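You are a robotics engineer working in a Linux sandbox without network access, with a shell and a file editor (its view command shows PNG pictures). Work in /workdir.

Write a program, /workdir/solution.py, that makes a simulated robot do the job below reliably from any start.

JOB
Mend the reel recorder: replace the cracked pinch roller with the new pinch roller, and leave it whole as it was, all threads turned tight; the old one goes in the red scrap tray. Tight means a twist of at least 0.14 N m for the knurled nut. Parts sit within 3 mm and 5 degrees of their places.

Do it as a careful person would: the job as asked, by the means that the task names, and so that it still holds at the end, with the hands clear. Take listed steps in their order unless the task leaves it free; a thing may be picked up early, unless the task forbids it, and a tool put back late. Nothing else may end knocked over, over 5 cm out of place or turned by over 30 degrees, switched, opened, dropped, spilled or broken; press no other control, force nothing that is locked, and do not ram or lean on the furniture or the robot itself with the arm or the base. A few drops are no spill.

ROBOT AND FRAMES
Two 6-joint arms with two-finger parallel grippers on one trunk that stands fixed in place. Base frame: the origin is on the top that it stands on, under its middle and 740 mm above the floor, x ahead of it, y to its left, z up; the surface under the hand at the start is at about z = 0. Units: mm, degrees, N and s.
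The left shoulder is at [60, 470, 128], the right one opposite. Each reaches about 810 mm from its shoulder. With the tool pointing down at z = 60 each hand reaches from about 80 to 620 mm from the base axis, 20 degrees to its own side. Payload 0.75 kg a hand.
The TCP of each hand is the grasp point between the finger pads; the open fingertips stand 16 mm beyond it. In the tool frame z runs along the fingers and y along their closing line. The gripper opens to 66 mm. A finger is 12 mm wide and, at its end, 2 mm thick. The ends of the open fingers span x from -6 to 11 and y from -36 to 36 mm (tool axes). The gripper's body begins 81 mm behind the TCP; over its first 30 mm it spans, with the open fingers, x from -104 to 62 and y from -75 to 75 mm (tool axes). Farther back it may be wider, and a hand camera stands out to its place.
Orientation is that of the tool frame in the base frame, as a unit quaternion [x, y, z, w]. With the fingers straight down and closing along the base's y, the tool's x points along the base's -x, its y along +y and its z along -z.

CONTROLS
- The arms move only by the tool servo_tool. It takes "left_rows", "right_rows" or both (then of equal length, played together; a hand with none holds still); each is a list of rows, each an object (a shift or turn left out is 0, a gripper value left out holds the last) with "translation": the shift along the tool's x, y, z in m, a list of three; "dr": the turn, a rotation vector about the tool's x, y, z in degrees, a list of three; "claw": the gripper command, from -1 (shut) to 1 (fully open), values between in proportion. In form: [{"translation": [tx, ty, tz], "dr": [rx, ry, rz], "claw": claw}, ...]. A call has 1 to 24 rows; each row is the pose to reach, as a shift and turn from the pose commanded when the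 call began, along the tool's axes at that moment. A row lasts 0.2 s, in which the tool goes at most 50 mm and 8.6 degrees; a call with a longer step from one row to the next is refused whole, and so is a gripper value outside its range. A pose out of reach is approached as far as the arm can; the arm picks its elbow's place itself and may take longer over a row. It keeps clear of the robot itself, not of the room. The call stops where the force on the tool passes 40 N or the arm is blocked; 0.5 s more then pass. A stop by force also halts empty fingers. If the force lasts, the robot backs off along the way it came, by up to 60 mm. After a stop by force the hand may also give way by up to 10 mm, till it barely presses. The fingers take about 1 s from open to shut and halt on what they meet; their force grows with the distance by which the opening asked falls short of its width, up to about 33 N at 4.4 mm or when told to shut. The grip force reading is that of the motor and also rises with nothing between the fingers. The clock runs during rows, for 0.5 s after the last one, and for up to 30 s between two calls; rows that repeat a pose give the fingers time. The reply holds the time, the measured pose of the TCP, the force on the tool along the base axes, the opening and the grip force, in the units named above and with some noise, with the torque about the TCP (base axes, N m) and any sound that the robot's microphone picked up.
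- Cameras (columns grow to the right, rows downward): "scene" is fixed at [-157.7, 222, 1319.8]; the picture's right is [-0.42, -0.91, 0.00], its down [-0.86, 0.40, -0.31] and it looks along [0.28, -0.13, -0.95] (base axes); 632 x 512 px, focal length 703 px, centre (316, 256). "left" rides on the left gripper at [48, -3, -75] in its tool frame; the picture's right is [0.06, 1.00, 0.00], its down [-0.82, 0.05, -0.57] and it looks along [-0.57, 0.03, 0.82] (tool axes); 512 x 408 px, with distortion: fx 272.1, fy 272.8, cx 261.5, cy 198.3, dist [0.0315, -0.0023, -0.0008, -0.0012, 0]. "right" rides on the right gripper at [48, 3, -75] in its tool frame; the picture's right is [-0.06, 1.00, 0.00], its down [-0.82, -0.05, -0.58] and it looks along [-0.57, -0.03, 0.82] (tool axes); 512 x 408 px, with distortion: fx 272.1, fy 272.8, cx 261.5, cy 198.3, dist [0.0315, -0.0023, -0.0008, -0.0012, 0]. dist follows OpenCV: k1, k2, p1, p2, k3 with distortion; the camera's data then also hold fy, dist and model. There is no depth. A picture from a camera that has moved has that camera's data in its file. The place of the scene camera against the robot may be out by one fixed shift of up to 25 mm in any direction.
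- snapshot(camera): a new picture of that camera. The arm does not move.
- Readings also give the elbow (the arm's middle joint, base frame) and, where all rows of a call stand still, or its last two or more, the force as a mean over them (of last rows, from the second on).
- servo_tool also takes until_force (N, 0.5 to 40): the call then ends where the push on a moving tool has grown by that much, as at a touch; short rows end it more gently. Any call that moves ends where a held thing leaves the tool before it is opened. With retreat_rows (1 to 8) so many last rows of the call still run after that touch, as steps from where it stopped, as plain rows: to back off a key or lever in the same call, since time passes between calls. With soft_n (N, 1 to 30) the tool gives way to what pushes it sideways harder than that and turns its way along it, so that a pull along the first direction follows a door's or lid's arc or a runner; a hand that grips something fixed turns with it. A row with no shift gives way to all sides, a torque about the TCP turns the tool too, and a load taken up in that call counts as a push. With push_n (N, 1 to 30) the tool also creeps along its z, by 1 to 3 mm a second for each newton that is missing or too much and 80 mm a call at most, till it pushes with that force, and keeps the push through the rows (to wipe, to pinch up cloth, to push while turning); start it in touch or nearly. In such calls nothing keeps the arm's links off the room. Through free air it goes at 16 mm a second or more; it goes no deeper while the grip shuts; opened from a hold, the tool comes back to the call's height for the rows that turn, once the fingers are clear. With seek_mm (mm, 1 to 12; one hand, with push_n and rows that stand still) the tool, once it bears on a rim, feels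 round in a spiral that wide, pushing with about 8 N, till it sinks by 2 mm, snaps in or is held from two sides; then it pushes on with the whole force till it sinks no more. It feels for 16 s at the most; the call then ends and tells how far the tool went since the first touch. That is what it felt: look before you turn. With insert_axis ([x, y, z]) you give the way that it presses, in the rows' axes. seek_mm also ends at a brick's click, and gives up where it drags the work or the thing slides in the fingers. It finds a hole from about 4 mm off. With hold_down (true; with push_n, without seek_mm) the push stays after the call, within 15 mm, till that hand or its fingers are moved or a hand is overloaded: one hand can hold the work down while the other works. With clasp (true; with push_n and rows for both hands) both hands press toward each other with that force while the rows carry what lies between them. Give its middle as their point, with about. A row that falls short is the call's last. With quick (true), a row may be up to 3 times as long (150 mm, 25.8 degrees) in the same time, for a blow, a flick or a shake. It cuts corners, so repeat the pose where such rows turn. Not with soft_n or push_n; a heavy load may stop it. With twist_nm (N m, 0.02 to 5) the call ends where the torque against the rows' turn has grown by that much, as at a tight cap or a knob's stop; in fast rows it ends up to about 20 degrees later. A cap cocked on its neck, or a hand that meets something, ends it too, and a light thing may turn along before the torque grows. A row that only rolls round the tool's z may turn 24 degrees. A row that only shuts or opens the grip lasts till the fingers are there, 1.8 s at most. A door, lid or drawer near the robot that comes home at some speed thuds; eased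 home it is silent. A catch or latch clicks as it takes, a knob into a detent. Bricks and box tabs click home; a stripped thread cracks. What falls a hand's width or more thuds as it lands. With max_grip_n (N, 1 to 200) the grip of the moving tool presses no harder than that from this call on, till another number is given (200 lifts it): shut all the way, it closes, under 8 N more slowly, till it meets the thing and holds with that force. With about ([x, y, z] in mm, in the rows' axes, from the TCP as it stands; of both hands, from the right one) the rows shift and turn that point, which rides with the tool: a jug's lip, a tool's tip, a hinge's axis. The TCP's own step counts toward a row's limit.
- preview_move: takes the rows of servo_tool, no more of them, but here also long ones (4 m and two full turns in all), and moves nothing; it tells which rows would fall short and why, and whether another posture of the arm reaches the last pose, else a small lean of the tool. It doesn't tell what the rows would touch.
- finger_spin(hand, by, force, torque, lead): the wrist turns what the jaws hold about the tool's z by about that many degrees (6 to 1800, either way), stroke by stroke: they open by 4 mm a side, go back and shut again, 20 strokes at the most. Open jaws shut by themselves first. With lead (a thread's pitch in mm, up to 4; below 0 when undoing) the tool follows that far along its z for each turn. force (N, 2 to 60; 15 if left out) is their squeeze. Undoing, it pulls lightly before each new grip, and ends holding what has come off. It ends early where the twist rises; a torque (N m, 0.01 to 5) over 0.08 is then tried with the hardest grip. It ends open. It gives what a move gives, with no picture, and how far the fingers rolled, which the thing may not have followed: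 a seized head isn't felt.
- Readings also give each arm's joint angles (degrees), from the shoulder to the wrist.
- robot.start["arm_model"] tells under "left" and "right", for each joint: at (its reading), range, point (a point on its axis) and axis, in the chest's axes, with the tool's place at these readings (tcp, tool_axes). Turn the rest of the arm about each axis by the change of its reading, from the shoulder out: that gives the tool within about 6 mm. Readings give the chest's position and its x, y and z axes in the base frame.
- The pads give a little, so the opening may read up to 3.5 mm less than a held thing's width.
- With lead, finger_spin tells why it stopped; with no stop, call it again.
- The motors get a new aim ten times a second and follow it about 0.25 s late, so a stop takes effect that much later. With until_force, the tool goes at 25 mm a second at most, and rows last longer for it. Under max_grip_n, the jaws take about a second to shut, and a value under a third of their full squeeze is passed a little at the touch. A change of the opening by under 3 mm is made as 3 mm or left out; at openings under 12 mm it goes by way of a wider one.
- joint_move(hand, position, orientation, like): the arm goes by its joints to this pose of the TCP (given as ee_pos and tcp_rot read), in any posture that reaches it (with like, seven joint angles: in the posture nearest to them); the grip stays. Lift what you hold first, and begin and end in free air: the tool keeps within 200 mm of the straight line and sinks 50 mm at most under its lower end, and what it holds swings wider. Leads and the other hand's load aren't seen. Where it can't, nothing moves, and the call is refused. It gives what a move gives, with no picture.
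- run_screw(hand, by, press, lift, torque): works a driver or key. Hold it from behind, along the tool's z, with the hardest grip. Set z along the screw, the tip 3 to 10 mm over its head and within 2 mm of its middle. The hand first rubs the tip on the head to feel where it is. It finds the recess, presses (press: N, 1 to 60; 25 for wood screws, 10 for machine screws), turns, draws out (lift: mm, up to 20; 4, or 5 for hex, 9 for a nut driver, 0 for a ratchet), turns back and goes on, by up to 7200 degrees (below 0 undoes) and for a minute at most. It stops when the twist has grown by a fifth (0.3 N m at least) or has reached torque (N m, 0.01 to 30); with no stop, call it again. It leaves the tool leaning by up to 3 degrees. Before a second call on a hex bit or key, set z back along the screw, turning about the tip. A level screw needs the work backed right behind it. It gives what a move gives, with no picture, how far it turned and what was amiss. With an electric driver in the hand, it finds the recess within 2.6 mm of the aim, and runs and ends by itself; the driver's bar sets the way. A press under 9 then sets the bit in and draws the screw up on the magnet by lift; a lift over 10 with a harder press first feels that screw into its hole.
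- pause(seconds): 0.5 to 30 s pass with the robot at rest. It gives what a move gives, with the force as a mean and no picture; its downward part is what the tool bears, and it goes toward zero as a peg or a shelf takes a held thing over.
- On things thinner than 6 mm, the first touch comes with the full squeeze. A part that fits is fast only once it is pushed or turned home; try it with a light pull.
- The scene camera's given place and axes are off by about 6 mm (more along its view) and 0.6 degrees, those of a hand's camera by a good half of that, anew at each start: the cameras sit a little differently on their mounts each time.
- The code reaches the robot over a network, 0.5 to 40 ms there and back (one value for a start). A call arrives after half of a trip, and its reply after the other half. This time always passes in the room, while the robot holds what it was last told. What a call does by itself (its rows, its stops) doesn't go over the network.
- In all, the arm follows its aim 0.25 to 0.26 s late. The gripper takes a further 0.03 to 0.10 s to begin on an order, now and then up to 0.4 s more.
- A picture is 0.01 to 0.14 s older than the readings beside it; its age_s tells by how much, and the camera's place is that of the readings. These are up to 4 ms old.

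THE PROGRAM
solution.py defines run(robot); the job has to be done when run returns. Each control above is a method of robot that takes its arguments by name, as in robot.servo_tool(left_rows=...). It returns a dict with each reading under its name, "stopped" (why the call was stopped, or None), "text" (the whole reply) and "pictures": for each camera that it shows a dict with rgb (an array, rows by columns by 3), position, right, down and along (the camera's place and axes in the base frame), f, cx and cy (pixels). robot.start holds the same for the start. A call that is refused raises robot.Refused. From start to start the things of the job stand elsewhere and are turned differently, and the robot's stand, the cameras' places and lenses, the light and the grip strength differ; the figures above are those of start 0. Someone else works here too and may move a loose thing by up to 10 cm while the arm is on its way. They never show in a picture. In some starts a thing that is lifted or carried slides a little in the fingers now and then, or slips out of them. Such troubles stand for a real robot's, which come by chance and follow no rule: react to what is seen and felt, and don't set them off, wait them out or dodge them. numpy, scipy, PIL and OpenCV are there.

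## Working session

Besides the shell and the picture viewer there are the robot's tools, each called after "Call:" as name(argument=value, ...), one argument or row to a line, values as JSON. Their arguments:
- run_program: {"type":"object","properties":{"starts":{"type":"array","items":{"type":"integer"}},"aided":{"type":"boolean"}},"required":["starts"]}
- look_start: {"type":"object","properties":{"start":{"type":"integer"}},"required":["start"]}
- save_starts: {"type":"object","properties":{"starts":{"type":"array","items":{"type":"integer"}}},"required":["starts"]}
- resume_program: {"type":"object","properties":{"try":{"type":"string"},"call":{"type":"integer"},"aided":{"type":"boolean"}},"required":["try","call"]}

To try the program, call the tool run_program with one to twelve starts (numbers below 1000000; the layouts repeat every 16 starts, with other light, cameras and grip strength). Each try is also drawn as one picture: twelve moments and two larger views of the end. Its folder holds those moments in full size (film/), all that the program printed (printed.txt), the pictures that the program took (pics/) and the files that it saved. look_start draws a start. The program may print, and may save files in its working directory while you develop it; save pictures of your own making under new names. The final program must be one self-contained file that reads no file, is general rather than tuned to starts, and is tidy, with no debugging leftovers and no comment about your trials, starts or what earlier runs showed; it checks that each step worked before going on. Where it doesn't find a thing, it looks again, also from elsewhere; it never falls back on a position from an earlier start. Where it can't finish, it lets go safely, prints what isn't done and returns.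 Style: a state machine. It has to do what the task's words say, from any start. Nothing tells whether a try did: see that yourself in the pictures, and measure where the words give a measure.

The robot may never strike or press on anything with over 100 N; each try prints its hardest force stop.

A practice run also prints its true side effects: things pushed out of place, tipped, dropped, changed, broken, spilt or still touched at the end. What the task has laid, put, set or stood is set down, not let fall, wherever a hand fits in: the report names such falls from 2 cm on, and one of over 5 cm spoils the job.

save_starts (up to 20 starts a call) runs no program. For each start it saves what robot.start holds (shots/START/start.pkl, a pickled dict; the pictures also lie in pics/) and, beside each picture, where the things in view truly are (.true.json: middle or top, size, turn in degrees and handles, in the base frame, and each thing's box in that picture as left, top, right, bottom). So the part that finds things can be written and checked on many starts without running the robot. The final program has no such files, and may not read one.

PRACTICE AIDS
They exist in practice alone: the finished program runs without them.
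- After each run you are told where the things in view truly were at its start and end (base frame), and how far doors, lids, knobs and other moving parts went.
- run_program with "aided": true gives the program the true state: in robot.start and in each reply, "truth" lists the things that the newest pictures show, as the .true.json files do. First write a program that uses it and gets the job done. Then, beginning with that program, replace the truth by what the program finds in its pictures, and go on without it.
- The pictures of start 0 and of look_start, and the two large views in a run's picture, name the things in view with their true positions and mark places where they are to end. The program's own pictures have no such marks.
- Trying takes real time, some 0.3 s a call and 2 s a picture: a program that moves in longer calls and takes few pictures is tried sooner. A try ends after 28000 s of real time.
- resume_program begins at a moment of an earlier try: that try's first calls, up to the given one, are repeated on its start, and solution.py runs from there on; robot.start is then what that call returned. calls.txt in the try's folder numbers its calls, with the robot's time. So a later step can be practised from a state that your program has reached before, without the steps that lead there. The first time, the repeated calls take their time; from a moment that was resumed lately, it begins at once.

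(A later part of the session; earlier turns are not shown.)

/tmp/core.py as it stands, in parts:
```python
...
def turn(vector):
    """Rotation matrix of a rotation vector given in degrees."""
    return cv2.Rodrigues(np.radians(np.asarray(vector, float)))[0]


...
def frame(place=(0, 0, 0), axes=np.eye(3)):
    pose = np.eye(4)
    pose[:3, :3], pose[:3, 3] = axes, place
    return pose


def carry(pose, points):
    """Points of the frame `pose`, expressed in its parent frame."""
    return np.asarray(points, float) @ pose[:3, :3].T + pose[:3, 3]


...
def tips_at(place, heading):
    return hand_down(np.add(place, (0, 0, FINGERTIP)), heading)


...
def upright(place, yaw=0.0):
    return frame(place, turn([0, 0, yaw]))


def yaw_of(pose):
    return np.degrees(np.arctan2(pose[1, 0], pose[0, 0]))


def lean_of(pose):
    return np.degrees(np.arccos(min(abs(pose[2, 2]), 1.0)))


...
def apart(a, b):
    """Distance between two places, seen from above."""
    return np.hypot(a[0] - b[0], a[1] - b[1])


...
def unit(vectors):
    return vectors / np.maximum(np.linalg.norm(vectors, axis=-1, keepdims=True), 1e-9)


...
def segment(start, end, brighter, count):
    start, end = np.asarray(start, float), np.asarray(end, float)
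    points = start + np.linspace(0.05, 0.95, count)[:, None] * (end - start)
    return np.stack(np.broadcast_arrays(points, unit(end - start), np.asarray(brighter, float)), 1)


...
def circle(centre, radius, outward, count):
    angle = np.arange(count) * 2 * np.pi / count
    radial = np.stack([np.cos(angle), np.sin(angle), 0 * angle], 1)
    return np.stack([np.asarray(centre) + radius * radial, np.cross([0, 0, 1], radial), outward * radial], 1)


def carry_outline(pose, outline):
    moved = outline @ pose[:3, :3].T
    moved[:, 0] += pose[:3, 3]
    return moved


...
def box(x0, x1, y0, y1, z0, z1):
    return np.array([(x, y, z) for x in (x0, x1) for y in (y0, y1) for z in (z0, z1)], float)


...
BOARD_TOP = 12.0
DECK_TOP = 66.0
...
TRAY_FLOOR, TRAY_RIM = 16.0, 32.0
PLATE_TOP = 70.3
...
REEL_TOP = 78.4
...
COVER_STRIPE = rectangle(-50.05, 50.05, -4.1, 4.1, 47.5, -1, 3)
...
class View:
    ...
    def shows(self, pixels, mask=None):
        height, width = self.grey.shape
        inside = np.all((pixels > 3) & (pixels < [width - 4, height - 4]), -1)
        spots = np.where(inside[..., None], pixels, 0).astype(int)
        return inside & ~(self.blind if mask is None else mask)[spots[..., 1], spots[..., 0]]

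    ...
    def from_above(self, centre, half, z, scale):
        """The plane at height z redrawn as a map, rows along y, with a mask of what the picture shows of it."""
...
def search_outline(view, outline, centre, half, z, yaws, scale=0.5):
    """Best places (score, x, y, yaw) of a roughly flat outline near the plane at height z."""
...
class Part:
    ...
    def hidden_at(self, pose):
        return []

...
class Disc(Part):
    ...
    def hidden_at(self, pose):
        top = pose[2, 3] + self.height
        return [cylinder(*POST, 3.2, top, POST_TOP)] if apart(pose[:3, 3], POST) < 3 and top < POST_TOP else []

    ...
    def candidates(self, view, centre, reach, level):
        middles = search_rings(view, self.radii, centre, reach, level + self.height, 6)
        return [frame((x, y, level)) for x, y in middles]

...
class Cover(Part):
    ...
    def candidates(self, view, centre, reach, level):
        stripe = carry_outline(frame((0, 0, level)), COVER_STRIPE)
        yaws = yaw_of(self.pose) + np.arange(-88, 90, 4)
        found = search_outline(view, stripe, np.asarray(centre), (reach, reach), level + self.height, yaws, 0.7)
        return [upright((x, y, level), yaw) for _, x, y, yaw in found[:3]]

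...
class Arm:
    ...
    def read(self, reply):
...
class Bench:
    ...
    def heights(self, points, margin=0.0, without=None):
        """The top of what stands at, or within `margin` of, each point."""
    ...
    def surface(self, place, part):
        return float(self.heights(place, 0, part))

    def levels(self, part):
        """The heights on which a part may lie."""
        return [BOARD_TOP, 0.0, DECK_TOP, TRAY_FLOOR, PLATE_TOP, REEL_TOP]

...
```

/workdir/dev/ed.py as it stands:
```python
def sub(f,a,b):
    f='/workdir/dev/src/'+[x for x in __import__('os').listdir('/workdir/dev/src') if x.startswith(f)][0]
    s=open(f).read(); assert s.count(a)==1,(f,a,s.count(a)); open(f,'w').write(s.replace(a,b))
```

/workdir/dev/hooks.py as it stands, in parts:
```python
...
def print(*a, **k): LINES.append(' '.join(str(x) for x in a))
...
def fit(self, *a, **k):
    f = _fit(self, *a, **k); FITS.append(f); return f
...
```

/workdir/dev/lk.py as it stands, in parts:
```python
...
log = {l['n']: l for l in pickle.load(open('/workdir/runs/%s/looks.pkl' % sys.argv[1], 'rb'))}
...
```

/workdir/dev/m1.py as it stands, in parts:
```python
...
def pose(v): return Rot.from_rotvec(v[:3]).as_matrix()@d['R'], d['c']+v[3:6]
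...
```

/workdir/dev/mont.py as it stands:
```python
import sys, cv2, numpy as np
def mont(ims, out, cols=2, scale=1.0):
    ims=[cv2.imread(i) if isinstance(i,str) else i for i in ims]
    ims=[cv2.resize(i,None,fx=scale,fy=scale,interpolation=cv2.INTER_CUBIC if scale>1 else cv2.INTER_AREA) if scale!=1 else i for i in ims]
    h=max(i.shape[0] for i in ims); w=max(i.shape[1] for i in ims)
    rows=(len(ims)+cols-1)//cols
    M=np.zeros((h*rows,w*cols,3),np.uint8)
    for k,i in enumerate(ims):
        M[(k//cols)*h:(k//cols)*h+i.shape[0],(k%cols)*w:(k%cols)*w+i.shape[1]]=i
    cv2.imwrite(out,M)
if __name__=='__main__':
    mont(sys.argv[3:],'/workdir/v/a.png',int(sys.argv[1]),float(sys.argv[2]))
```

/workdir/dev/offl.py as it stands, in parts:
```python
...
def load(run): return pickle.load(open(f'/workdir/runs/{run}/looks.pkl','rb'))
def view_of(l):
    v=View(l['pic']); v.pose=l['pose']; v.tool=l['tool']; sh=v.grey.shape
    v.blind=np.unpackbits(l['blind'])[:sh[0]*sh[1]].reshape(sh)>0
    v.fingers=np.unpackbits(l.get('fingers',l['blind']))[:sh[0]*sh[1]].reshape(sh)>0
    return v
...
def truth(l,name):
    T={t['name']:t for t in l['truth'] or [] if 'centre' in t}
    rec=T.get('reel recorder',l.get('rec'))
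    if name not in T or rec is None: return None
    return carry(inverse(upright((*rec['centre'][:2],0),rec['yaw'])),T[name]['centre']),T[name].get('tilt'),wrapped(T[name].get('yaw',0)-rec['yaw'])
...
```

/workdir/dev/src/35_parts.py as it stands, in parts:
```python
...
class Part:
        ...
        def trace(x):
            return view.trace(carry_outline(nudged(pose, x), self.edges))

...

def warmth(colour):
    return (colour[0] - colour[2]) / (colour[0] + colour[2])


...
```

```bash
cd /workdir/dev; cat hooks.py; echo ------; cat offl.py; echo ------; cat t_rim.py; echo -----; cat ed.py build.sh summ.py x1.py x2.py lk.py
```

```text
# ================= dev hooks
import pickle, time, io, traceback
np.set_printoptions(suppress=True, linewidth=220, precision=1)
LOG, CK, EVENTS = [], {}, []
JOB = [None]
DETAIL = True
import builtins
LINES = []
def print(*a, **k): LINES.append(' '.join(str(x) for x in a))
class Tap:
    def __init__(s, robot): s.r = robot; s.start = robot.start; s.Refused = robot.Refused; s.n = 0; s.last = None; s.truth = robot.start.get('truth'); s.t = 0; s.rec = None; s.peak = 0
    def __getattr__(s, name):
        def call(**kw):
            r = getattr(s.r, name)(**kw); s.n += 1
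            if name == 'snapshot': s.last = r; s.truth = r.get('truth', s.truth)
            s.t = r.get('time_s', s.t)
            keys = ('stops so far', 'time_s', 'left_', 'right_', 'chest', 'left joints', 'right joints')
            t = [l[:170] for l in r['text'].split('\n') if l and not l.startswith(keys) and 'torque grew' not in l]
            if t and name != 'snapshot' and not t[0].startswith(('went by its joints', 'moved by')): print(f'  #{s.n} TEXT', t)
            return r
        return call
def true_of(name):
    robot = JOB[0].robot
    if not robot.truth: return None
    T = {t['name']: t for t in robot.truth if 'centre' in t}
    if 'reel recorder' in T: robot.rec = T['reel recorder']
    if name not in T or robot.rec is None: return None
    rec = robot.rec
    return carry(inverse(upright((*rec['centre'][:2], 0), rec['yaw'])), T[name]['centre']), T[name].get('tilt'), wrapped(T[name].get('yaw', 0) - rec['yaw'])
def versus(part, pose):
    t = true_of(part.name)
    if t is None: return ''
    mid = carry(pose, (0, 0, getattr(part, 'height', 44) / 2))
    return f'err {mid - t[0]} tilt {t[1]}'
_look = Arm.look
def look(self):
    before = self.tool()
    v = _look(self); r = self.robot; v.n = r.n
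    d = step_between(before, self.tool())
    if (not v.located and v.fit.seen.sum() > 40) or (np.abs(d[:3]).max() > 1.5 and self.knows_recorder): print(f'  #{r.n} look {self.side[0]} n={v.fit.count} share={v.fit.share:.2f} ok={v.located} d={d}')
    b = JOB[0].bench
    LOG.append(dict(n=r.n, side=self.side, pic=r.last['pictures'][self.side], pose=v.pose, tool=v.tool, opening=self.opening, blind=np.packbits(v.blind), fingers=np.packbits(v.fingers), located=v.located,
        covered=self.recorder.covered, stack_top=self.recorder.stack_top, truth=r.last.get('truth'), rec=r.rec, stand=self.recorder_pose(), tag=JOB[0].state.name, count=v.fit.count, share=v.fit.share,
        parts={p.name: dict(pose=p.pose, mounted=p.mounted, known=p.known, held=p.held if p.holder else None) for p in b.parts[:5]}, tray=(b.tray.pose, b.tray.known), calls=[]))
    return v
Arm.look = look
_fit = Part.fit
FITS = []
def fit(self, *a, **k):
    f = _fit(self, *a, **k); FITS.append(f); return f
Part.fit = fit
def wrap_find(cls):
    _find = cls.find
    def find(self, view, bench, centre, reach):
        FITS.clear(); t0 = time.process_time()
        ok = _find(self, view, bench, centre, reach)
        LOG[-1]['calls'].append(('find', self.name, np.array(centre), reach, ok, self.pose))
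        best = max(FITS, key=lambda f: (f.good, f.share * min(f.count, 80))) if FITS else None
        q = f'n={best.count} s={best.share:.2f} fits={len(FITS)}' if best else f'score={getattr(self, "score", 0):.2f}'
        bad = not ok or (best is not None and (best.share < 0.7 or len(FITS) > 10))
        if DETAIL or bad: print(f'  #{view.n} {"rim" if isinstance(self, DiscOnRim) else "find"} {self.name[:7]} {"ok" if ok else "NO"} {self.pose[:3, 3]} {q} {versus(self, self.pose)} cpu {time.process_time() - t0:.1f}')
        return ok
    cls.find = find
wrap_find(Part); wrap_find(Tray)
_fih = Part.fit_in_hand
def fih(self, view):
    FITS.clear(); f = _fih(self, view)
    LOG[-1]['calls'].append(('hand', self.name, f.good, f.pose))
    d = step_between(self.held, inverse(view.tool) @ f.pose)
    if DETAIL or not f.good or np.abs(d).max() > 1.5: print(f'  #{view.n} hand {self.name[:7]} {"ok" if f.good else "NO"} d={d} n={f.count} s={f.share:.2f} fits={len(FITS)} {versus(self, f.pose)} open {self.holder.opening}')
    return f
Part.fit_in_hand = fih
_settle = Arm.settle
def settle(self, goal, *a, **k):
    n = self.robot.n; ok = _settle(self, goal, *a, **k)
    EVENTS.append(('settle', self.side, a, self.robot.n - n, ok))
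    if not ok or self.robot.n - n > 6: print(f'  #{self.robot.n} settle {self.side[0]} {a} tries {self.robot.n - n} ok={ok} miss {step_between(self.tool(), goal)} stretch {self.stretch(goal):.2f}')
    return ok
Arm.settle = settle
_press = Arm.press
def press(self, force, *a, **k):
    before = self.tool(); ok = _press(self, force, *a, **k)
    if force and DETAIL: print(f'  #{self.robot.n} press {force} moved {step_between(before, self.tool())[:3]} F {self.reply[self.side + "_wrist_force"]}')
    return ok
Arm.press = press
_lower = Hands.lower
def lower(self, place, heading):
    n = self.arm.robot.n; _lower(self, place, heading); ok = self.arm.part.place[2] < place[2] + 2.2
    print(f'  #{self.arm.robot.n} lower {self.arm.part.name[:7]} ok={ok} calls {self.arm.robot.n - n} off {self.arm.part.place - place}')
    return ok
Hands.lower = lower
_grip = Hands.grip
def grip(self, part, squeeze):
    try: _grip(self, part, squeeze)
    finally:
        if part is not self.bench.nut or not part.mounted: print(f'  #{self.arm.robot.n} grip {part.name[:7]} open {self.arm.opening} force {self.arm.reply[self.arm.side + "_grip_force"]} held {part.held[:3, 3]}')
Hands.grip = grip
_wrench = Job.wrench
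def wrench(self, friction):
    arm = self.hands.arm; seen = []; _roll = arm.roll
    def roll(*a, **k): _roll(*a, **k); seen.append(round(float(arm.twist - friction), 2))
    arm.roll = roll
    try: return _wrench(self, friction)
    finally: del arm.roll; print('twists', seen, 'friction %.2f' % friction)
Job.wrench = wrench
def ckpt(job):
    robot = job.robot
    class P(pickle.Pickler):
        def persistent_id(s, o):
            if o is robot: return 'robot'
            if isinstance(o, type) and globals().get(o.__name__) is o and o.__module__ == Arm.__module__: return o.__name__
            if isinstance(o, State): return 'State.' + o.name
    f = io.BytesIO(); P(f).dump(job); CK[robot.n] = f.getvalue()
def restore(robot, run, n):
    class U(pickle.Unpickler):
        def persistent_load(s, k): return robot if k == 'robot' else State[k[6:]] if k.startswith('State.') else globals()[k]
    robot.n = n
    return U(io.BytesIO(pickle.load(open('/workdir/runs/%s/ckpt.pkl' % run, 'rb'))[n])).load()
def wrap_step(name):
    f = getattr(Job, name)
    def step(self):
        ckpt(self); print(f'#{self.robot.n} t={self.robot.t} {name}')
        try: return f(self)
        except Exception as e:
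            if not isinstance(e, (Trouble, self.robot.Refused)): print('CRASH', traceback.format_exc())
            raise
    setattr(Job, name, step)
for _s in list(State)[:-1]: wrap_step(_s.name.lower())
RESUME = None
def run(robot):
    robot = Tap(robot)
    job = JOB[0] = restore(robot, *RESUME) if RESUME else Job(robot)
    try: job.run()
    except Exception: print('CRASH', traceback.format_exc())
    finally:
        s = [e[3] for e in EVENTS if e[0] == 'settle']
        print(f'END calls {robot.n} t={robot.t} looks {len(LOG)} settle tries mean {np.mean(s or [0]):.1f} cpu {time.process_time():.0f}')
        open('log.txt', 'w').write('\n'.join(LINES) + '\n')
        for l in [l for l in LINES if l.startswith(('Trouble', 'Further', 'CRASH', 'Not done'))][:6]: builtins.print(l[-160:])
        pickle.dump(LOG, open('looks.pkl', 'wb')); pickle.dump(CK, open('ckpt.pkl', 'wb'))
------
import sys, pickle, subprocess, os, importlib
subprocess.run('cat /workdir/dev/src/*.py > /tmp/core.py', shell=True)
sys.path.insert(0,'/tmp')
from core import *
np.set_printoptions(suppress=True, linewidth=200, precision=2)
def load(run): return pickle.load(open(f'/workdir/runs/{run}/looks.pkl','rb'))
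def view_of(l):
    v=View(l['pic']); v.pose=l['pose']; v.tool=l['tool']; sh=v.grey.shape
    v.blind=np.unpackbits(l['blind'])[:sh[0]*sh[1]].reshape(sh)>0
    v.fingers=np.unpackbits(l.get('fingers',l['blind']))[:sh[0]*sh[1]].reshape(sh)>0
    return v
def bench_of(l):
    b=Bench()
    for p in b.parts[:5]:
        s=l['parts'][p.name]; p.pose,p.mounted,p.known,p.held=s['pose'],s['mounted'],s['known'],s['held']
        if s['held'] is not None:
            p.holder=type('H',(),{'tool':staticmethod(lambda: l['tool'])})
    b.tray.pose,b.tray.known=l['tray']; b.update_recorder()
    return b
def truth(l,name):
    T={t['name']:t for t in l['truth'] or [] if 'centre' in t}
    rec=T.get('reel recorder',l.get('rec'))
    if name not in T or rec is None: return None
    return carry(inverse(upright((*rec['centre'][:2],0),rec['yaw'])),T[name]['centre']),T[name].get('tilt'),wrapped(T[name].get('yaw',0)-rec['yaw'])
def draw(v,outline,good=None,scale=2,im=None,col=(0,255,0)):
    if im is None: im=cv2.resize(np.ascontiguousarray(v.rgb[...,::-1].astype(np.uint8)),None,fx=scale,fy=scale,interpolation=cv2.INTER_CUBIC)
    px=v.pixels(outline[:,0] if outline.ndim==3 else outline)
    for k,p in enumerate(px):
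        if np.abs(p).max()<2000: cv2.circle(im,tuple(((p+.5)*scale).astype(int).tolist()),1,col if good is None or good[k] else (0,0,255),-1)
    return im
------
from offl import *
import time, glob
from scipy.ndimage import gaussian_filter
class OnRim(Part):
    def __init__(self, disc, boss):
        radius, inner = disc.radii; thickness = disc.height - boss
        super().__init__(disc.name, thickness, 2 * radius, 0.7 * radius, disc.squeeze, (0, 0, 0), 0)
        rings = [circle((0, 0, side * thickness / 2), r, 1, n) for side in (-1, 1) for r, n in ((radius, 48), (inner, 20))]
        tread = [segment(p - (0, 0, thickness / 2), p + (0, 0, thickness / 2), out, 6)[1:-1] for p, _, out in circle((0, 0, 0), radius, 1, 30)]
        self.edges = carry_outline(frame((0, 0, radius), turn((90, 0, 0))), np.concatenate(rings + tread))
        self.mounted = self.known = False
        self.radius=radius
    def facing(self, eye):
        points, along, outward = np.moveaxis(self.edges, 1, 0)
        sight = unit(eye[..., None, :] - points)
        radial, axial = np.sum(outward * sight, -1), np.sign(points[:, 1]) * sight[..., 1]
        on_tread = np.hypot(points[:, 0], points[:, 2] - self.radius) > self.radius - 0.1
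        return np.where(np.abs(along[:, 1]) > 0.5, np.abs(radial) < 0.105, (axial > 0.15) | (on_tread & (radial > 0)))
    def has_its_colours(self,*a): return True
    def candidates(self, view, bench, centre, reach):
        span = np.arange(-reach, reach, 2.0)
        spots = np.stack(np.meshgrid(span, span), -1).reshape(-1, 2) + centre
        spots = np.column_stack([spots, bench.heights(spots)])
        pixels = view.pixels(spots + (0, 0, 0.6 * self.height))
        free = view.shows(pixels) & (bench.heights(spots, 4) == spots[:, 2])
        down, right = np.gradient(np.log(view.rgb + 25), axis=(0, 1))
        doubled = np.mean((right + 1j * down) ** 2, -1); doubled /= np.abs(doubled) + 0.012 ** 2
        bends = gaussian_filter(np.abs(doubled), 7) - np.abs(gaussian_filter(doubled, 7))
        doubled = gaussian_filter(doubled, 0.8) - gaussian_filter(doubled, 12)
        spots = spots[free][np.argsort(-bends[tuple(pixels[free].astype(int).T[::-1])])[:2500]]
        scores, yaws = [], range(0, 180, 12)
        for yaw in yaws:
            axes = turn((0, 0, yaw))
            spot, sample = np.nonzero(self.facing((view.pose[:3, 3] - spots) @ axes))
            edges = self.edges[sample] @ axes.T; edges[:, 0] += spots[spot]
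            pixels, normals = view.trace(edges)
            column, row = np.clip(np.rint(pixels).astype(int), 0, np.array(view.grey.shape[::-1]) - 1).T
            agreement = (doubled[row, column] * (normals @ [1, -1j]) ** 2).real * view.shows(pixels)
            scores.append(np.bincount(spot, agreement, len(spots)) / 90)
        scores = np.array(scores); found = []
        for k in np.argsort(-scores.max(0)):
            if all(apart(spots[k], pose[:3, 3]) > 8 for _,pose in found) and len(found) < 5:
                found.append((scores[:,k].max(),upright(spots[k], yaws[scores[:, k].argmax()])))
        return found
if __name__=='__main__':
  for run,lo in (('025_start13',320),('025_start18',307)):
    seen=[]
    for l in load(run):
        t=truth(l,'knurled nut')
        if l['n']<lo or t is None: continue
        v=view_of(l); b=bench_of(l); b.nut.mounted=b.nut.known=False
        if not v.shows(v.pixels(t[0])[None])[0] or any(np.linalg.norm(v.pose[:3,3]-s)<30 for s in seen): continue
        seen.append(v.pose[:3,3]); part=OnRim(b.nut,1.9); t0=time.time()
        c=part.candidates(v,b,t[0][:2]+[20,-30],130); out=[]
        for s,p in c:
            f=part.fit(v,p,[3,3,.4,.3,.3,10],(3,2,2)); out.append(f"{'*' if apart(f.pose[:3,3],t[0])<5 else ' '}{s:.2f}/{f.count}/{f.share:.2f}")
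        print(run[-2:],l['n'],(v.pose[:3,3]-t[0]).round(),' '.join(out),'%.1fs'%(time.time()-t0))
-----
def sub(f,a,b):
    f='/workdir/dev/src/'+[x for x in __import__('os').listdir('/workdir/dev/src') if x.startswith(f)][0]
    s=open(f).read(); assert s.count(a)==1,(f,a,s.count(a)); open(f,'w').write(s.replace(a,b))
#!/bin/sh
# build.sh [extra files]  -> solution.py
cd /workdir/dev; cat src/*.py "$@" > ../solution.py
"""summ.py RUNPREFIX : one line per try from log.txt + last truths"""
import sys, glob, re, pickle
for d in sorted(glob.glob('/workdir/runs/%s_*' % sys.argv[1]), key=lambda d: int(d.split('start')[1])):
    try: L = open(d + '/log.txt').read().splitlines()
    except Exception: print(d, 'no log'); continue
    ev = []
    for l in L:
        m = re.match(r'  #(\d+) hand (.{7}) (ok|NO) d=\[(.*?)\]', l)
        if m:
            v = [float(x) for x in m[4].split()]
            if m[3] == 'NO' or max(abs(v[0]), abs(v[2])) > 2.2 or abs(v[4]) > 4: ev.append(f'#{m[1]} slide {m[2]} {m[3]} x{v[0]} z{v[2]} p{v[4]}')
        m = re.match(r'  #(\d+) find (.{7}) NO', l)
        if m: ev.append(f'#{m[1]} miss {m[2]}')
        if 'ok=False' in l and (' lower ' in l or ' settle ' in l): ev.append(' '.join(l.split()[:4]) + ' F')
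        if l.startswith(('Trouble', 'Further')): ev.append('TROUBLE ' + l.split(': ', 1)[1][:70])
        if l.startswith('CRASH'): ev.append('CRASH')
        if 'TEXT' in l and not re.search("heard: (pop|snap)'\\]", l): ev.append(l.strip()[:90])
    tw = [l[7:].split('fr')[0] for l in L if l.startswith('twists')]
    sn = [re.search(r'press (\d+)', L[k + 1]) for k, l in enumerate(L[:-1]) if 'heard: snap' in l]
    print(d.split('/')[-1], 'OK' if 'The recorder is mended.' in L else 'FAIL', L[-1][4:24], 'tw', tw, 'snap', [m and m[1] for m in sn])
    if ev: print('     ', '; '.join(ev[:12])[:900])
RESUME = ('022_start5', 215)
def run(robot):
    robot = Tap(robot); job = JOB[0] = restore(robot, *RESUME); H = job.hands; part = job.bench.new
    global DETAIL; DETAIL = False
    try:
        H.take(part, (*POST, POST_TOP)); arm = H.arm
        H.travel(part.hand_for((*POST, 118), 90)); H.check_hold()
        at = lambda x, y, z, h=90: part.hand_for((POST[0] + x, POST[1] + y, z), h)
        arm.move(at(0, 0, 107), 40); H.check_hold(); arm.settle(at(0, 0, 107), .4)
        arm.move(at(0, 0, 98), 20, free=False)
        rng = np.random.default_rng(0)
        def circ(z): arm.run_through([at(1.2 * np.cos(a), 1.2 * np.sin(a), z) for a in np.arange(9) * np.pi / 4], free=False)
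        def twist(z): arm.run_through([at(0, 0, z, 90 + h) for h in (6, 12, 18, 12, 6, 0, -6, -12, -18, -12, -6, 0)], free=False)
        def both(z): arm.run_through([at(r * np.cos(a), r * np.sin(a), z, 90 + h) for h, r, a in zip((6, 12, 18, 12, 6, 0, -6, -12, -18, -12, -6, 0), (1.5, 1.5, 0, 1.5, 1.5, 0, 1.5, 1.5, 0, 1.5, 1.5, 0), np.radians([0, 45, 0, 225, 270, 0, 90, 135, 0, 315, 180, 0]))], free=False)
        def peck(z):
            arm.move(at(0, 0, 97), 20, free=False); arm.settle(at(0, 0, 97), .3, 1.5, 1); arm.move(at(0, 0, z), 20, free=False)
        k = 0
        for trial in range(44):
            a = rng.uniform(0, 6.28); o = 1.2 * np.array([np.cos(a), np.sin(a)])
            arm.move(at(*o, 98), 25, free=False); arm.move(at(*o, 89), 20, free=False)
            p = part.place - (*POST, 0)
            if p[2] < 92.5: print('free', o, p); continue
            f = (twist, both, peck, circ)[k % 4]; k += 1; res = []
            for rep in range(3):
                f(89); res.append(round(part.place[2], 1))
                if part.place[2] < 92.5: break
            print('STUCK', o, p, f.__name__, res)
            H.check_hold()
    except Exception: print('CRASH', traceback.format_exc())
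    finally: open('log.txt', 'w').write('\n'.join(LINES) + '\n')
RESUME = ('026_start28', 340)
def polygon(r,z,per=4):
    a=np.radians(np.arange(13)*30); c=np.stack([r*np.cos(a),r*np.sin(a),0*a+z],1)
    return np.concatenate([segment(c[k]+(c[k+1]-c[k])*.12,c[k+1]-(c[k+1]-c[k])*.12,unit((c[k]+c[k+1])*[1,1,0]),per) for k in range(12)])
def nut_yaw(H):
    nut=H.bench.nut; v=H.look(); old=nut.edges
    nut.edges=np.concatenate([polygon(12.45,11),polygon(12.45,1.9)])
    f=max([nut.fit(v,upright((*POST,95.6),y),[.5,.5,1,.3,.3,8],(3,2,2,2)) for y in range(0,30,5)],key=lambda f:f.count)
    nut.edges=old
    return 'nut %.1f (n %d) hand %.1f held %s'%(yaw_of(f.pose)%30,f.count,H.arm.heading(v.tool),(inverse(v.tool)@f.pose)[:3,3])
def wrench(self, friction):
    H=self.hands; arm=H.arm
    print('start',nut_yaw(H),'tw %.2f'%arm.twist,'friction %.2f'%friction)
    for k in range(16):
        arm.roll(1.5,hold=2); t=arm.twist
        print('on  tw %.2f'%t,'open',arm.opening,'j7 %.1f'%arm.angles[5],nut_yaw(H))
        if t>0.48: break
    H.regrip_nut(arm.headings.mean(),200)
    print('regrip',nut_yaw(H),'tw %.2f'%arm.twist)
    for k in range(24):
        arm.roll(-1.0,hold=2); t=arm.twist
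        print('off tw %.2f'%t,'open',arm.opening,'j7 %.1f'%arm.angles[5],nut_yaw(H))
    raise KeyError
Job.wrench = wrench
"""lk.py RUN COLS SCALE n1 n2 ... : montage of logged looks"""
import sys, pickle, cv2, numpy as np
from mont import mont
log = {l['n']: l for l in pickle.load(open('/workdir/runs/%s/looks.pkl' % sys.argv[1], 'rb'))}
ims = []
for n in sys.argv[4:]:
    l = log[int(n)]; im = np.ascontiguousarray(l['pic']['rgb'][..., ::-1])
    cv2.putText(im, '%s %s' % (n, l['tag']), (4, 14), 0, .5, (0, 255, 255), 1); ims.append(im)
mont(ims, '/workdir/v/a.png', int(sys.argv[2]), float(sys.argv[3]))
```

```bash
cd /workdir/dev; cp -r src src_026; cat > /tmp/e1.py <<'EOF'
import sys; sys.path.insert(0,'/workdir/dev')
from ed import sub
sub('10', "from scipy.ndimage import map_coordinates", "from scipy.ndimage import gaussian_filter, map_coordinates")
sub('20', """REEL_TOP = 78.4
""", """REEL_TOP = 78.4
LEVELS = (BOARD_TOP, 0.0, DECK_TOP, TRAY_FLOOR, PLATE_TOP, REEL_TOP)  # the heights on which a part may lie
""")
sub('30', '''def search_rings(view, radii, centre, half, z, count, scale=1.5):
    """Best middles (x, y) of concentric circular edges, of any contrast, in the plane at height z."""
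    colours, shown, grid = view.from_above(centre, (half, half), z, scale)
    down, right = np.gradient(cv2.GaussianBlur(np.log(colours + 25), (0, 0), 0.8), axis=(0, 1))
    doubled = np.mean((right + 1j * down) ** 2, -1)
    doubled *= shown / (np.abs(doubled) + 0.012 ** 2)
''', '''def edge_field(colours):
    """For each pixel a complex number, of size near 1 on any clear edge, at twice the angle of the edge's normal."""
    down, right = np.gradient(np.log(colours + 25), axis=(0, 1))
    doubled = np.mean((right + 1j * down) ** 2, -1)
    return doubled / (np.abs(doubled) + 0.012 ** 2)


def search_rings(view, radii, centre, half, z, count, scale=1.5):
    """Best middles (x, y) of concentric circular edges, of any contrast, in the plane at height z."""
    colours, shown, grid = view.from_above(centre, (half, half), z, scale)
    doubled = edge_field(cv2.GaussianBlur(colours, (0, 0), 0.8)) * shown
''')
sub('35', '''LYING = [3, 3, 0.4, 0.3, 0.3, 4]
ON_POST = [0.3, 0.3, 2.5, 0.3, 0.3, 1]


class Part:
    """A piece of the recorder. Its pose has the origin in the middle of its foot."""

    def __init__(self, name, width, height, grip_level, squeeze, seat, entry_level):
''', '''# How far the shift and turn of a part may be from those expected.
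LYING = [3, 3, 0.4, 0.3, 0.3, 6]
PROPPED = [5, 5, 8, 10, 10, 6]
ON_POST = [0.3, 0.3, 2.5, 0.3, 0.3, 1]


class Part:
    """A piece of the recorder. Its pose has the origin in the middle of its foot."""

    SURE_COUNT = 45
    on_rim = None

    def __init__(self, name, width, height, grip_level, squeeze, seat=(0, 0, 0), entry_level=0):
''')
sub('35', '''        return tips_at(self.pose[:3, 3] + [0, 0, self.grip_level + rise], heading)
''', '''        middle = carry(self.pose, (0, 0, self.height / 2))
        return tips_at(middle + [0, 0, self.grip_level - self.height / 2 + rise], heading)
''')
sub('35', "fit.sure = fit.good and fit.count >= 45 and", "fit.sure = fit.good and fit.count >= self.SURE_COUNT and")
sub('35', '''    def hidden_at(self, pose):
        return []

''', '''    def hidden_at(self, pose):
        return []

    def has_its_colours(self, view, pose, mask):
        return True

    def fits_at_home(self, view):
        return []

    def fits_around(self, view, bench, centre, reach):
        return [self.fit(view, pose, LYING, (4, 3, 2)) for pose in self.candidates(view, bench, centre, reach)]

    def settle_at(self, pose):
        self.pose = pose if lean_of(pose) > 2 else upright(pose[:3, 3], yaw_of(pose))

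''')
sub('35', '''            fits.append(self.fit(view, self.pose, LYING, (5, 3, 2)))
        fits = [fit for fit in fits if (fit.good if self.known else fit.sure)]
        if not any(fit.sure or self.mounted for fit in fits):
            for level in bench.levels(self):
                poses = [pose for pose in self.candidates(view, centre, reach, level)
                         if abs(bench.surface(pose[:2, 3], self) - level) < 3]
                fits += [fit for fit in (self.fit(view, pose, LYING, (4, 3, 2)) for pose in poses) if fit.sure]
''', '''            fits.append(self.fit(view, self.pose, PROPPED if lean_of(self.pose) > 2 else LYING, (5, 3, 2)))
        fits = [fit for fit in fits if (fit.good if self.known else fit.sure)]
        if not any(fit.sure or self.mounted for fit in fits):
            fits += [fit for fit in self.fits_around(view, bench, centre, reach) if fit.sure]
''')
sub('35', '''        self.block = (0, 0, 0, 0, radius, height)

''', '''        self.block = (0, 0, 0, 0, radius, height)
        self.on_rim = DiscOnRim(self, boss)

''')
sub('35', '''    def candidates(self, view, centre, reach, level):
        middles = search_rings(view, self.radii, centre, reach, level + self.height, 6)
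        return [frame((x, y, level)) for x, y in middles]
''', '''    def candidates(self, view, bench, centre, reach):
        return [frame((*middle, level)) for level in LEVELS
                for middle in search_rings(view, self.radii, centre, reach, level + self.height, 6)
                if abs(bench.surface(middle, self) - level) < 3]
''')
sub('35', '''    def candidates(self, view, centre, reach, level):
        stripe = carry_outline(frame((0, 0, level)), COVER_STRIPE)
        yaws = yaw_of(self.pose) + np.arange(-88, 90, 4)
        found = search_outline(view, stripe, np.asarray(centre), (reach, reach), level + self.height, yaws, 0.7)
        return [upright((x, y, level), yaw) for _, x, y, yaw in found[:3]]

    def settle_at(self, pose):
        self.mounted = apart(pose[:3, 3], self.seat) < 5 and pose[2, 3] < self.seat[2] + 10
        self.pose = upright(pose[:3, 3], yaw_of(pose))
''', '''    def candidates(self, view, centre, reach, level):
        stripe = carry_outline(frame((0, 0, level)), COVER_STRIPE)
        yaws = yaw_of(self.pose) + np.arange(-88, 90, 4)
        found = search_outline(view, stripe, np.asarray(centre), (reach, reach), level + self.height, yaws, 0.7)
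        return [upright((x, y, level), yaw) for _, x, y, yaw in found[:3]]

    def fits_around(self, view, bench, centre, reach):
        """Tries it flat on each surface, and then propped up on something."""
        poses = [pose for level in LEVELS + (40.0, 92.0) for pose in self.candidates(view, centre, reach, level)]
        fits = [self.fit(view, pose, LYING, (4, 3, 2)) for pose in poses
                if abs(bench.surface(pose[:2, 3], self) - pose[2, 3]) < 3]
        if not any(fit.sure for fit in fits):
            fits = [self.fit(view, pose, PROPPED, (9, 6, 4, 3, 2)) for pose in poses]
        return fits

    def settle_at(self, pose):
        self.mounted = apart(pose[:3, 3], self.seat) < 5 and pose[2, 3] < self.seat[2] + 10
        super().settle_at(pose)
''')
sub('35', '"head cover", 45.0, 47.0, 17.0, 200', '"head cover", 45.0, 47.0, 12.0, 200')
sub('35', '''    name = "red scrap tray"
''', '''    name = "red scrap tray"
    on_rim = None
''')
EOF
python3 /tmp/e1.py; ls ../runs | tail -5; python3 lk.py 025_start13 3 1.3 320 324 328 2>&1 | tail -3; grep -n "find knurled" ../runs/025_start13/log.txt | tail -30 | head -12
```

```text
026_start28
026_start29
026_start30
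026_start31
027_start28
147:  #454 find knurled NO [129.9  -0.7  93.4] n=20 s=0.20 fits=4 err [-30.   -7.3  74.9] tilt 90 cpu 0.3
148:  #456 find knurled NO [129.9  -0.7  93.4] n=30 s=0.30 fits=5 err [-30.   -7.3  74.9] tilt 90 cpu 0.3
149:  #462 find knurled NO [129.9  -0.7  93.4] n=17 s=0.18 fits=4  cpu 0.3
150:  #468 find knurled NO [129.9  -0.7  93.4] n=26 s=0.30 fits=3  cpu 0.3
151:  #474 find knurled NO [129.9  -0.7  93.4] n=48 s=0.48 fits=10  cpu 0.3
152:  #476 find knurled NO [129.9  -0.7  93.4] n=24 s=0.24 fits=6  cpu 0.3
153:  #478 find knurled NO [129.9  -0.7  93.4] n=40 s=0.39 fits=4  cpu 0.3
154:  #480 find knurled NO [129.9  -0.7  93.4] n=23 s=0.23 fits=4  cpu 0.3
155:  #482 find knurled NO [129.9  -0.7  93.4] n=43 s=0.45 fits=6  cpu 0.3
156:  #484 find knurled NO [129.9  -0.7  93.4] n=17 s=0.17 fits=7  cpu 0.3
159:  #487 find knurled NO [129.9  -0.7  93.4] n=18 s=0.18 fits=4 err [-30.   -7.3  74.9] tilt 90 cpu 0.3
160:  #489 find knurled NO [129.9  -0.7  93.4] n=33 s=0.43 fits=5 err [-30.   -7.3  74.9] tilt 90 cpu 0.3
```

```bash
cd /workdir/dev; cat > t_rim2.py <<'EOF'
from t_rim import *
from mont import mont
ims=[]
for run,lo in (('025_start13',320),('025_start18',307)):
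    seen=[]
    for l in load(run):
        t=truth(l,'knurled nut')
        if l['n']<lo or t is None: continue
        v=view_of(l)
        p=v.pixels(t[0])
        if not v.shows(p[None])[0] or any(np.linalg.norm(v.pose[:3,3]-s)<30 for s in seen): continue
        seen.append(v.pose[:3,3])
        im=np.ascontiguousarray(l['pic']['rgb'][...,::-1]); im=cv2.copyMakeBorder(im,40,40,40,40,0)
        x,y=p.astype(int)+40
        c=cv2.resize(im[y-35:y+35,x-35:x+35],None,fx=3.5,fy=3.5,interpolation=cv2.INTER_CUBIC)
        cv2.putText(c,'%s %d %s'%(run[-2:],l['n'],(v.pose[:3,3]-t[0]).round().astype(int)),(2,12),0,.4,(0,255,255),1); ims.append(c)
print(len(ims))
mont(ims[:20],'/workdir/v/a.png',5,1)
EOF
sed -i 's/^class OnRim(Part):/class OnRim(Part):\n    pass_=1/' t_rim.py
cp -r src /tmp/src_now; python3 - <<'EOF'
import re
s=open('/workdir/dev/src/35_parts.py').read()
print(s.count('DiscOnRim'))
EOF
cat > /tmp/e2.py <<'EOF'
import sys; sys.path.insert(0,'/workdir/dev')
from ed import sub
sub('35', '''def warmth(colour):''', '''class DiscOnRim(Part):
    """A disc that has fallen and stands on its rim, its axis along y."""

    SURE_COUNT = 62
    PUSH = 32.0  # this far the fingers go to tip it over

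    def __init__(self, disc, boss):
        radius, inner = disc.radii
        super().__init__(disc.name, disc.height, 2 * radius, 0.6 * radius, disc.squeeze)
        self.disc, self.boss = disc, boss
        self.mounted = self.known = False
        half = np.array([0, 0, (disc.height - boss) / 2])
        rings = [circle(side * half, ring, 1, count) for side in (-1, 1) for ring, count in ((radius, 48), (inner, 20))]
        tread = [segment(point - half, point + half, outward, 6)[1:-1]
                 for point, _, outward in circle((0, 0, 0), radius, 1, 30)]
        tipped = frame((0, 0, radius), turn((90, 0, 0)))
        self.edges = carry_outline(tipped, np.concatenate(rings + tread))
        self.body = carry(tipped, disc.body - (0, 0, disc.height / 2))
        self.foot = box(-radius, radius, -half[2], half[2], 0, 0)
        self.block = (0, 0, radius, half[2], 0, 2 * radius)

    def usual_heading(self, arm):
        return 90

    def facing(self, eye):
        """From one or many points: the rings of the near face, the near half of the far rim, and the tread's sides."""
        points, along, outward = np.moveaxis(self.edges, 1, 0)
        sight = unit(eye[..., None, :] - points)
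        radial, axial = np.sum(outward * sight, -1), np.sign(points[:, 1]) * sight[..., 1]
        on_tread = np.hypot(points[:, 0], points[:, 2] - self.height / 2) > self.height / 2 - 0.1
        return np.where(np.abs(along[:, 1]) > 0.5, np.abs(radial) < 0.105, (axial > 0.15) | (on_tread & (radial > 0)))

    def candidates(self, view, bench, centre, reach):
        """Tries its outline, turned every way, on the free surfaces wherever the picture shows bent edges."""
        span = np.arange(-reach, reach, 2.0)
        spots = np.stack(np.meshgrid(span, span), -1).reshape(-1, 2) + centre
        spots = np.column_stack([spots, bench.heights(spots, 0, self)])
        pixels = view.pixels(spots + (0, 0, 0.6 * self.height))
        free = view.shows(pixels) & (bench.heights(spots, 4, self) == spots[:, 2])
        doubled = edge_field(view.rgb)
        bends = gaussian_filter(np.abs(doubled), 7) - np.abs(gaussian_filter(doubled, 7))
        doubled = gaussian_filter(doubled, 0.8) - gaussian_filter(doubled, 12)
        spots = spots[free][np.argsort(-bends[tuple(pixels[free].astype(int).T[::-1])])[:2500]]
        scores, yaws = [], range(0, 180, 12)
        for yaw in yaws:
            axes = turn((0, 0, yaw))
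            spot, sample = np.nonzero(self.facing((view.pose[:3, 3] - spots) @ axes))
            edges = self.edges[sample] @ axes.T
            edges[:, 0] += spots[spot]
            pixels, normals = view.trace(edges)
            column, row = np.clip(np.rint(pixels).astype(int), 0, np.array(view.grey.shape[::-1]) - 1).T
            agreement = (doubled[row, column] * (normals @ [1, -1j]) ** 2).real * view.shows(pixels)
            scores.append(np.bincount(spot, agreement, len(spots)))
        found = []
        for k in np.argsort(-np.max(scores, 0)):
            if len(found) < 8 and all(apart(spots[k], pose[:3, 3]) > 8 for pose in found):
                found.append(upright(spots[k], yaws[np.argmax([score[k] for score in scores])]))
        return found


def warmth(colour):''')
EOF
python3 /tmp/e2.py; python3 t_rim2.py
```

```text
1
9
```

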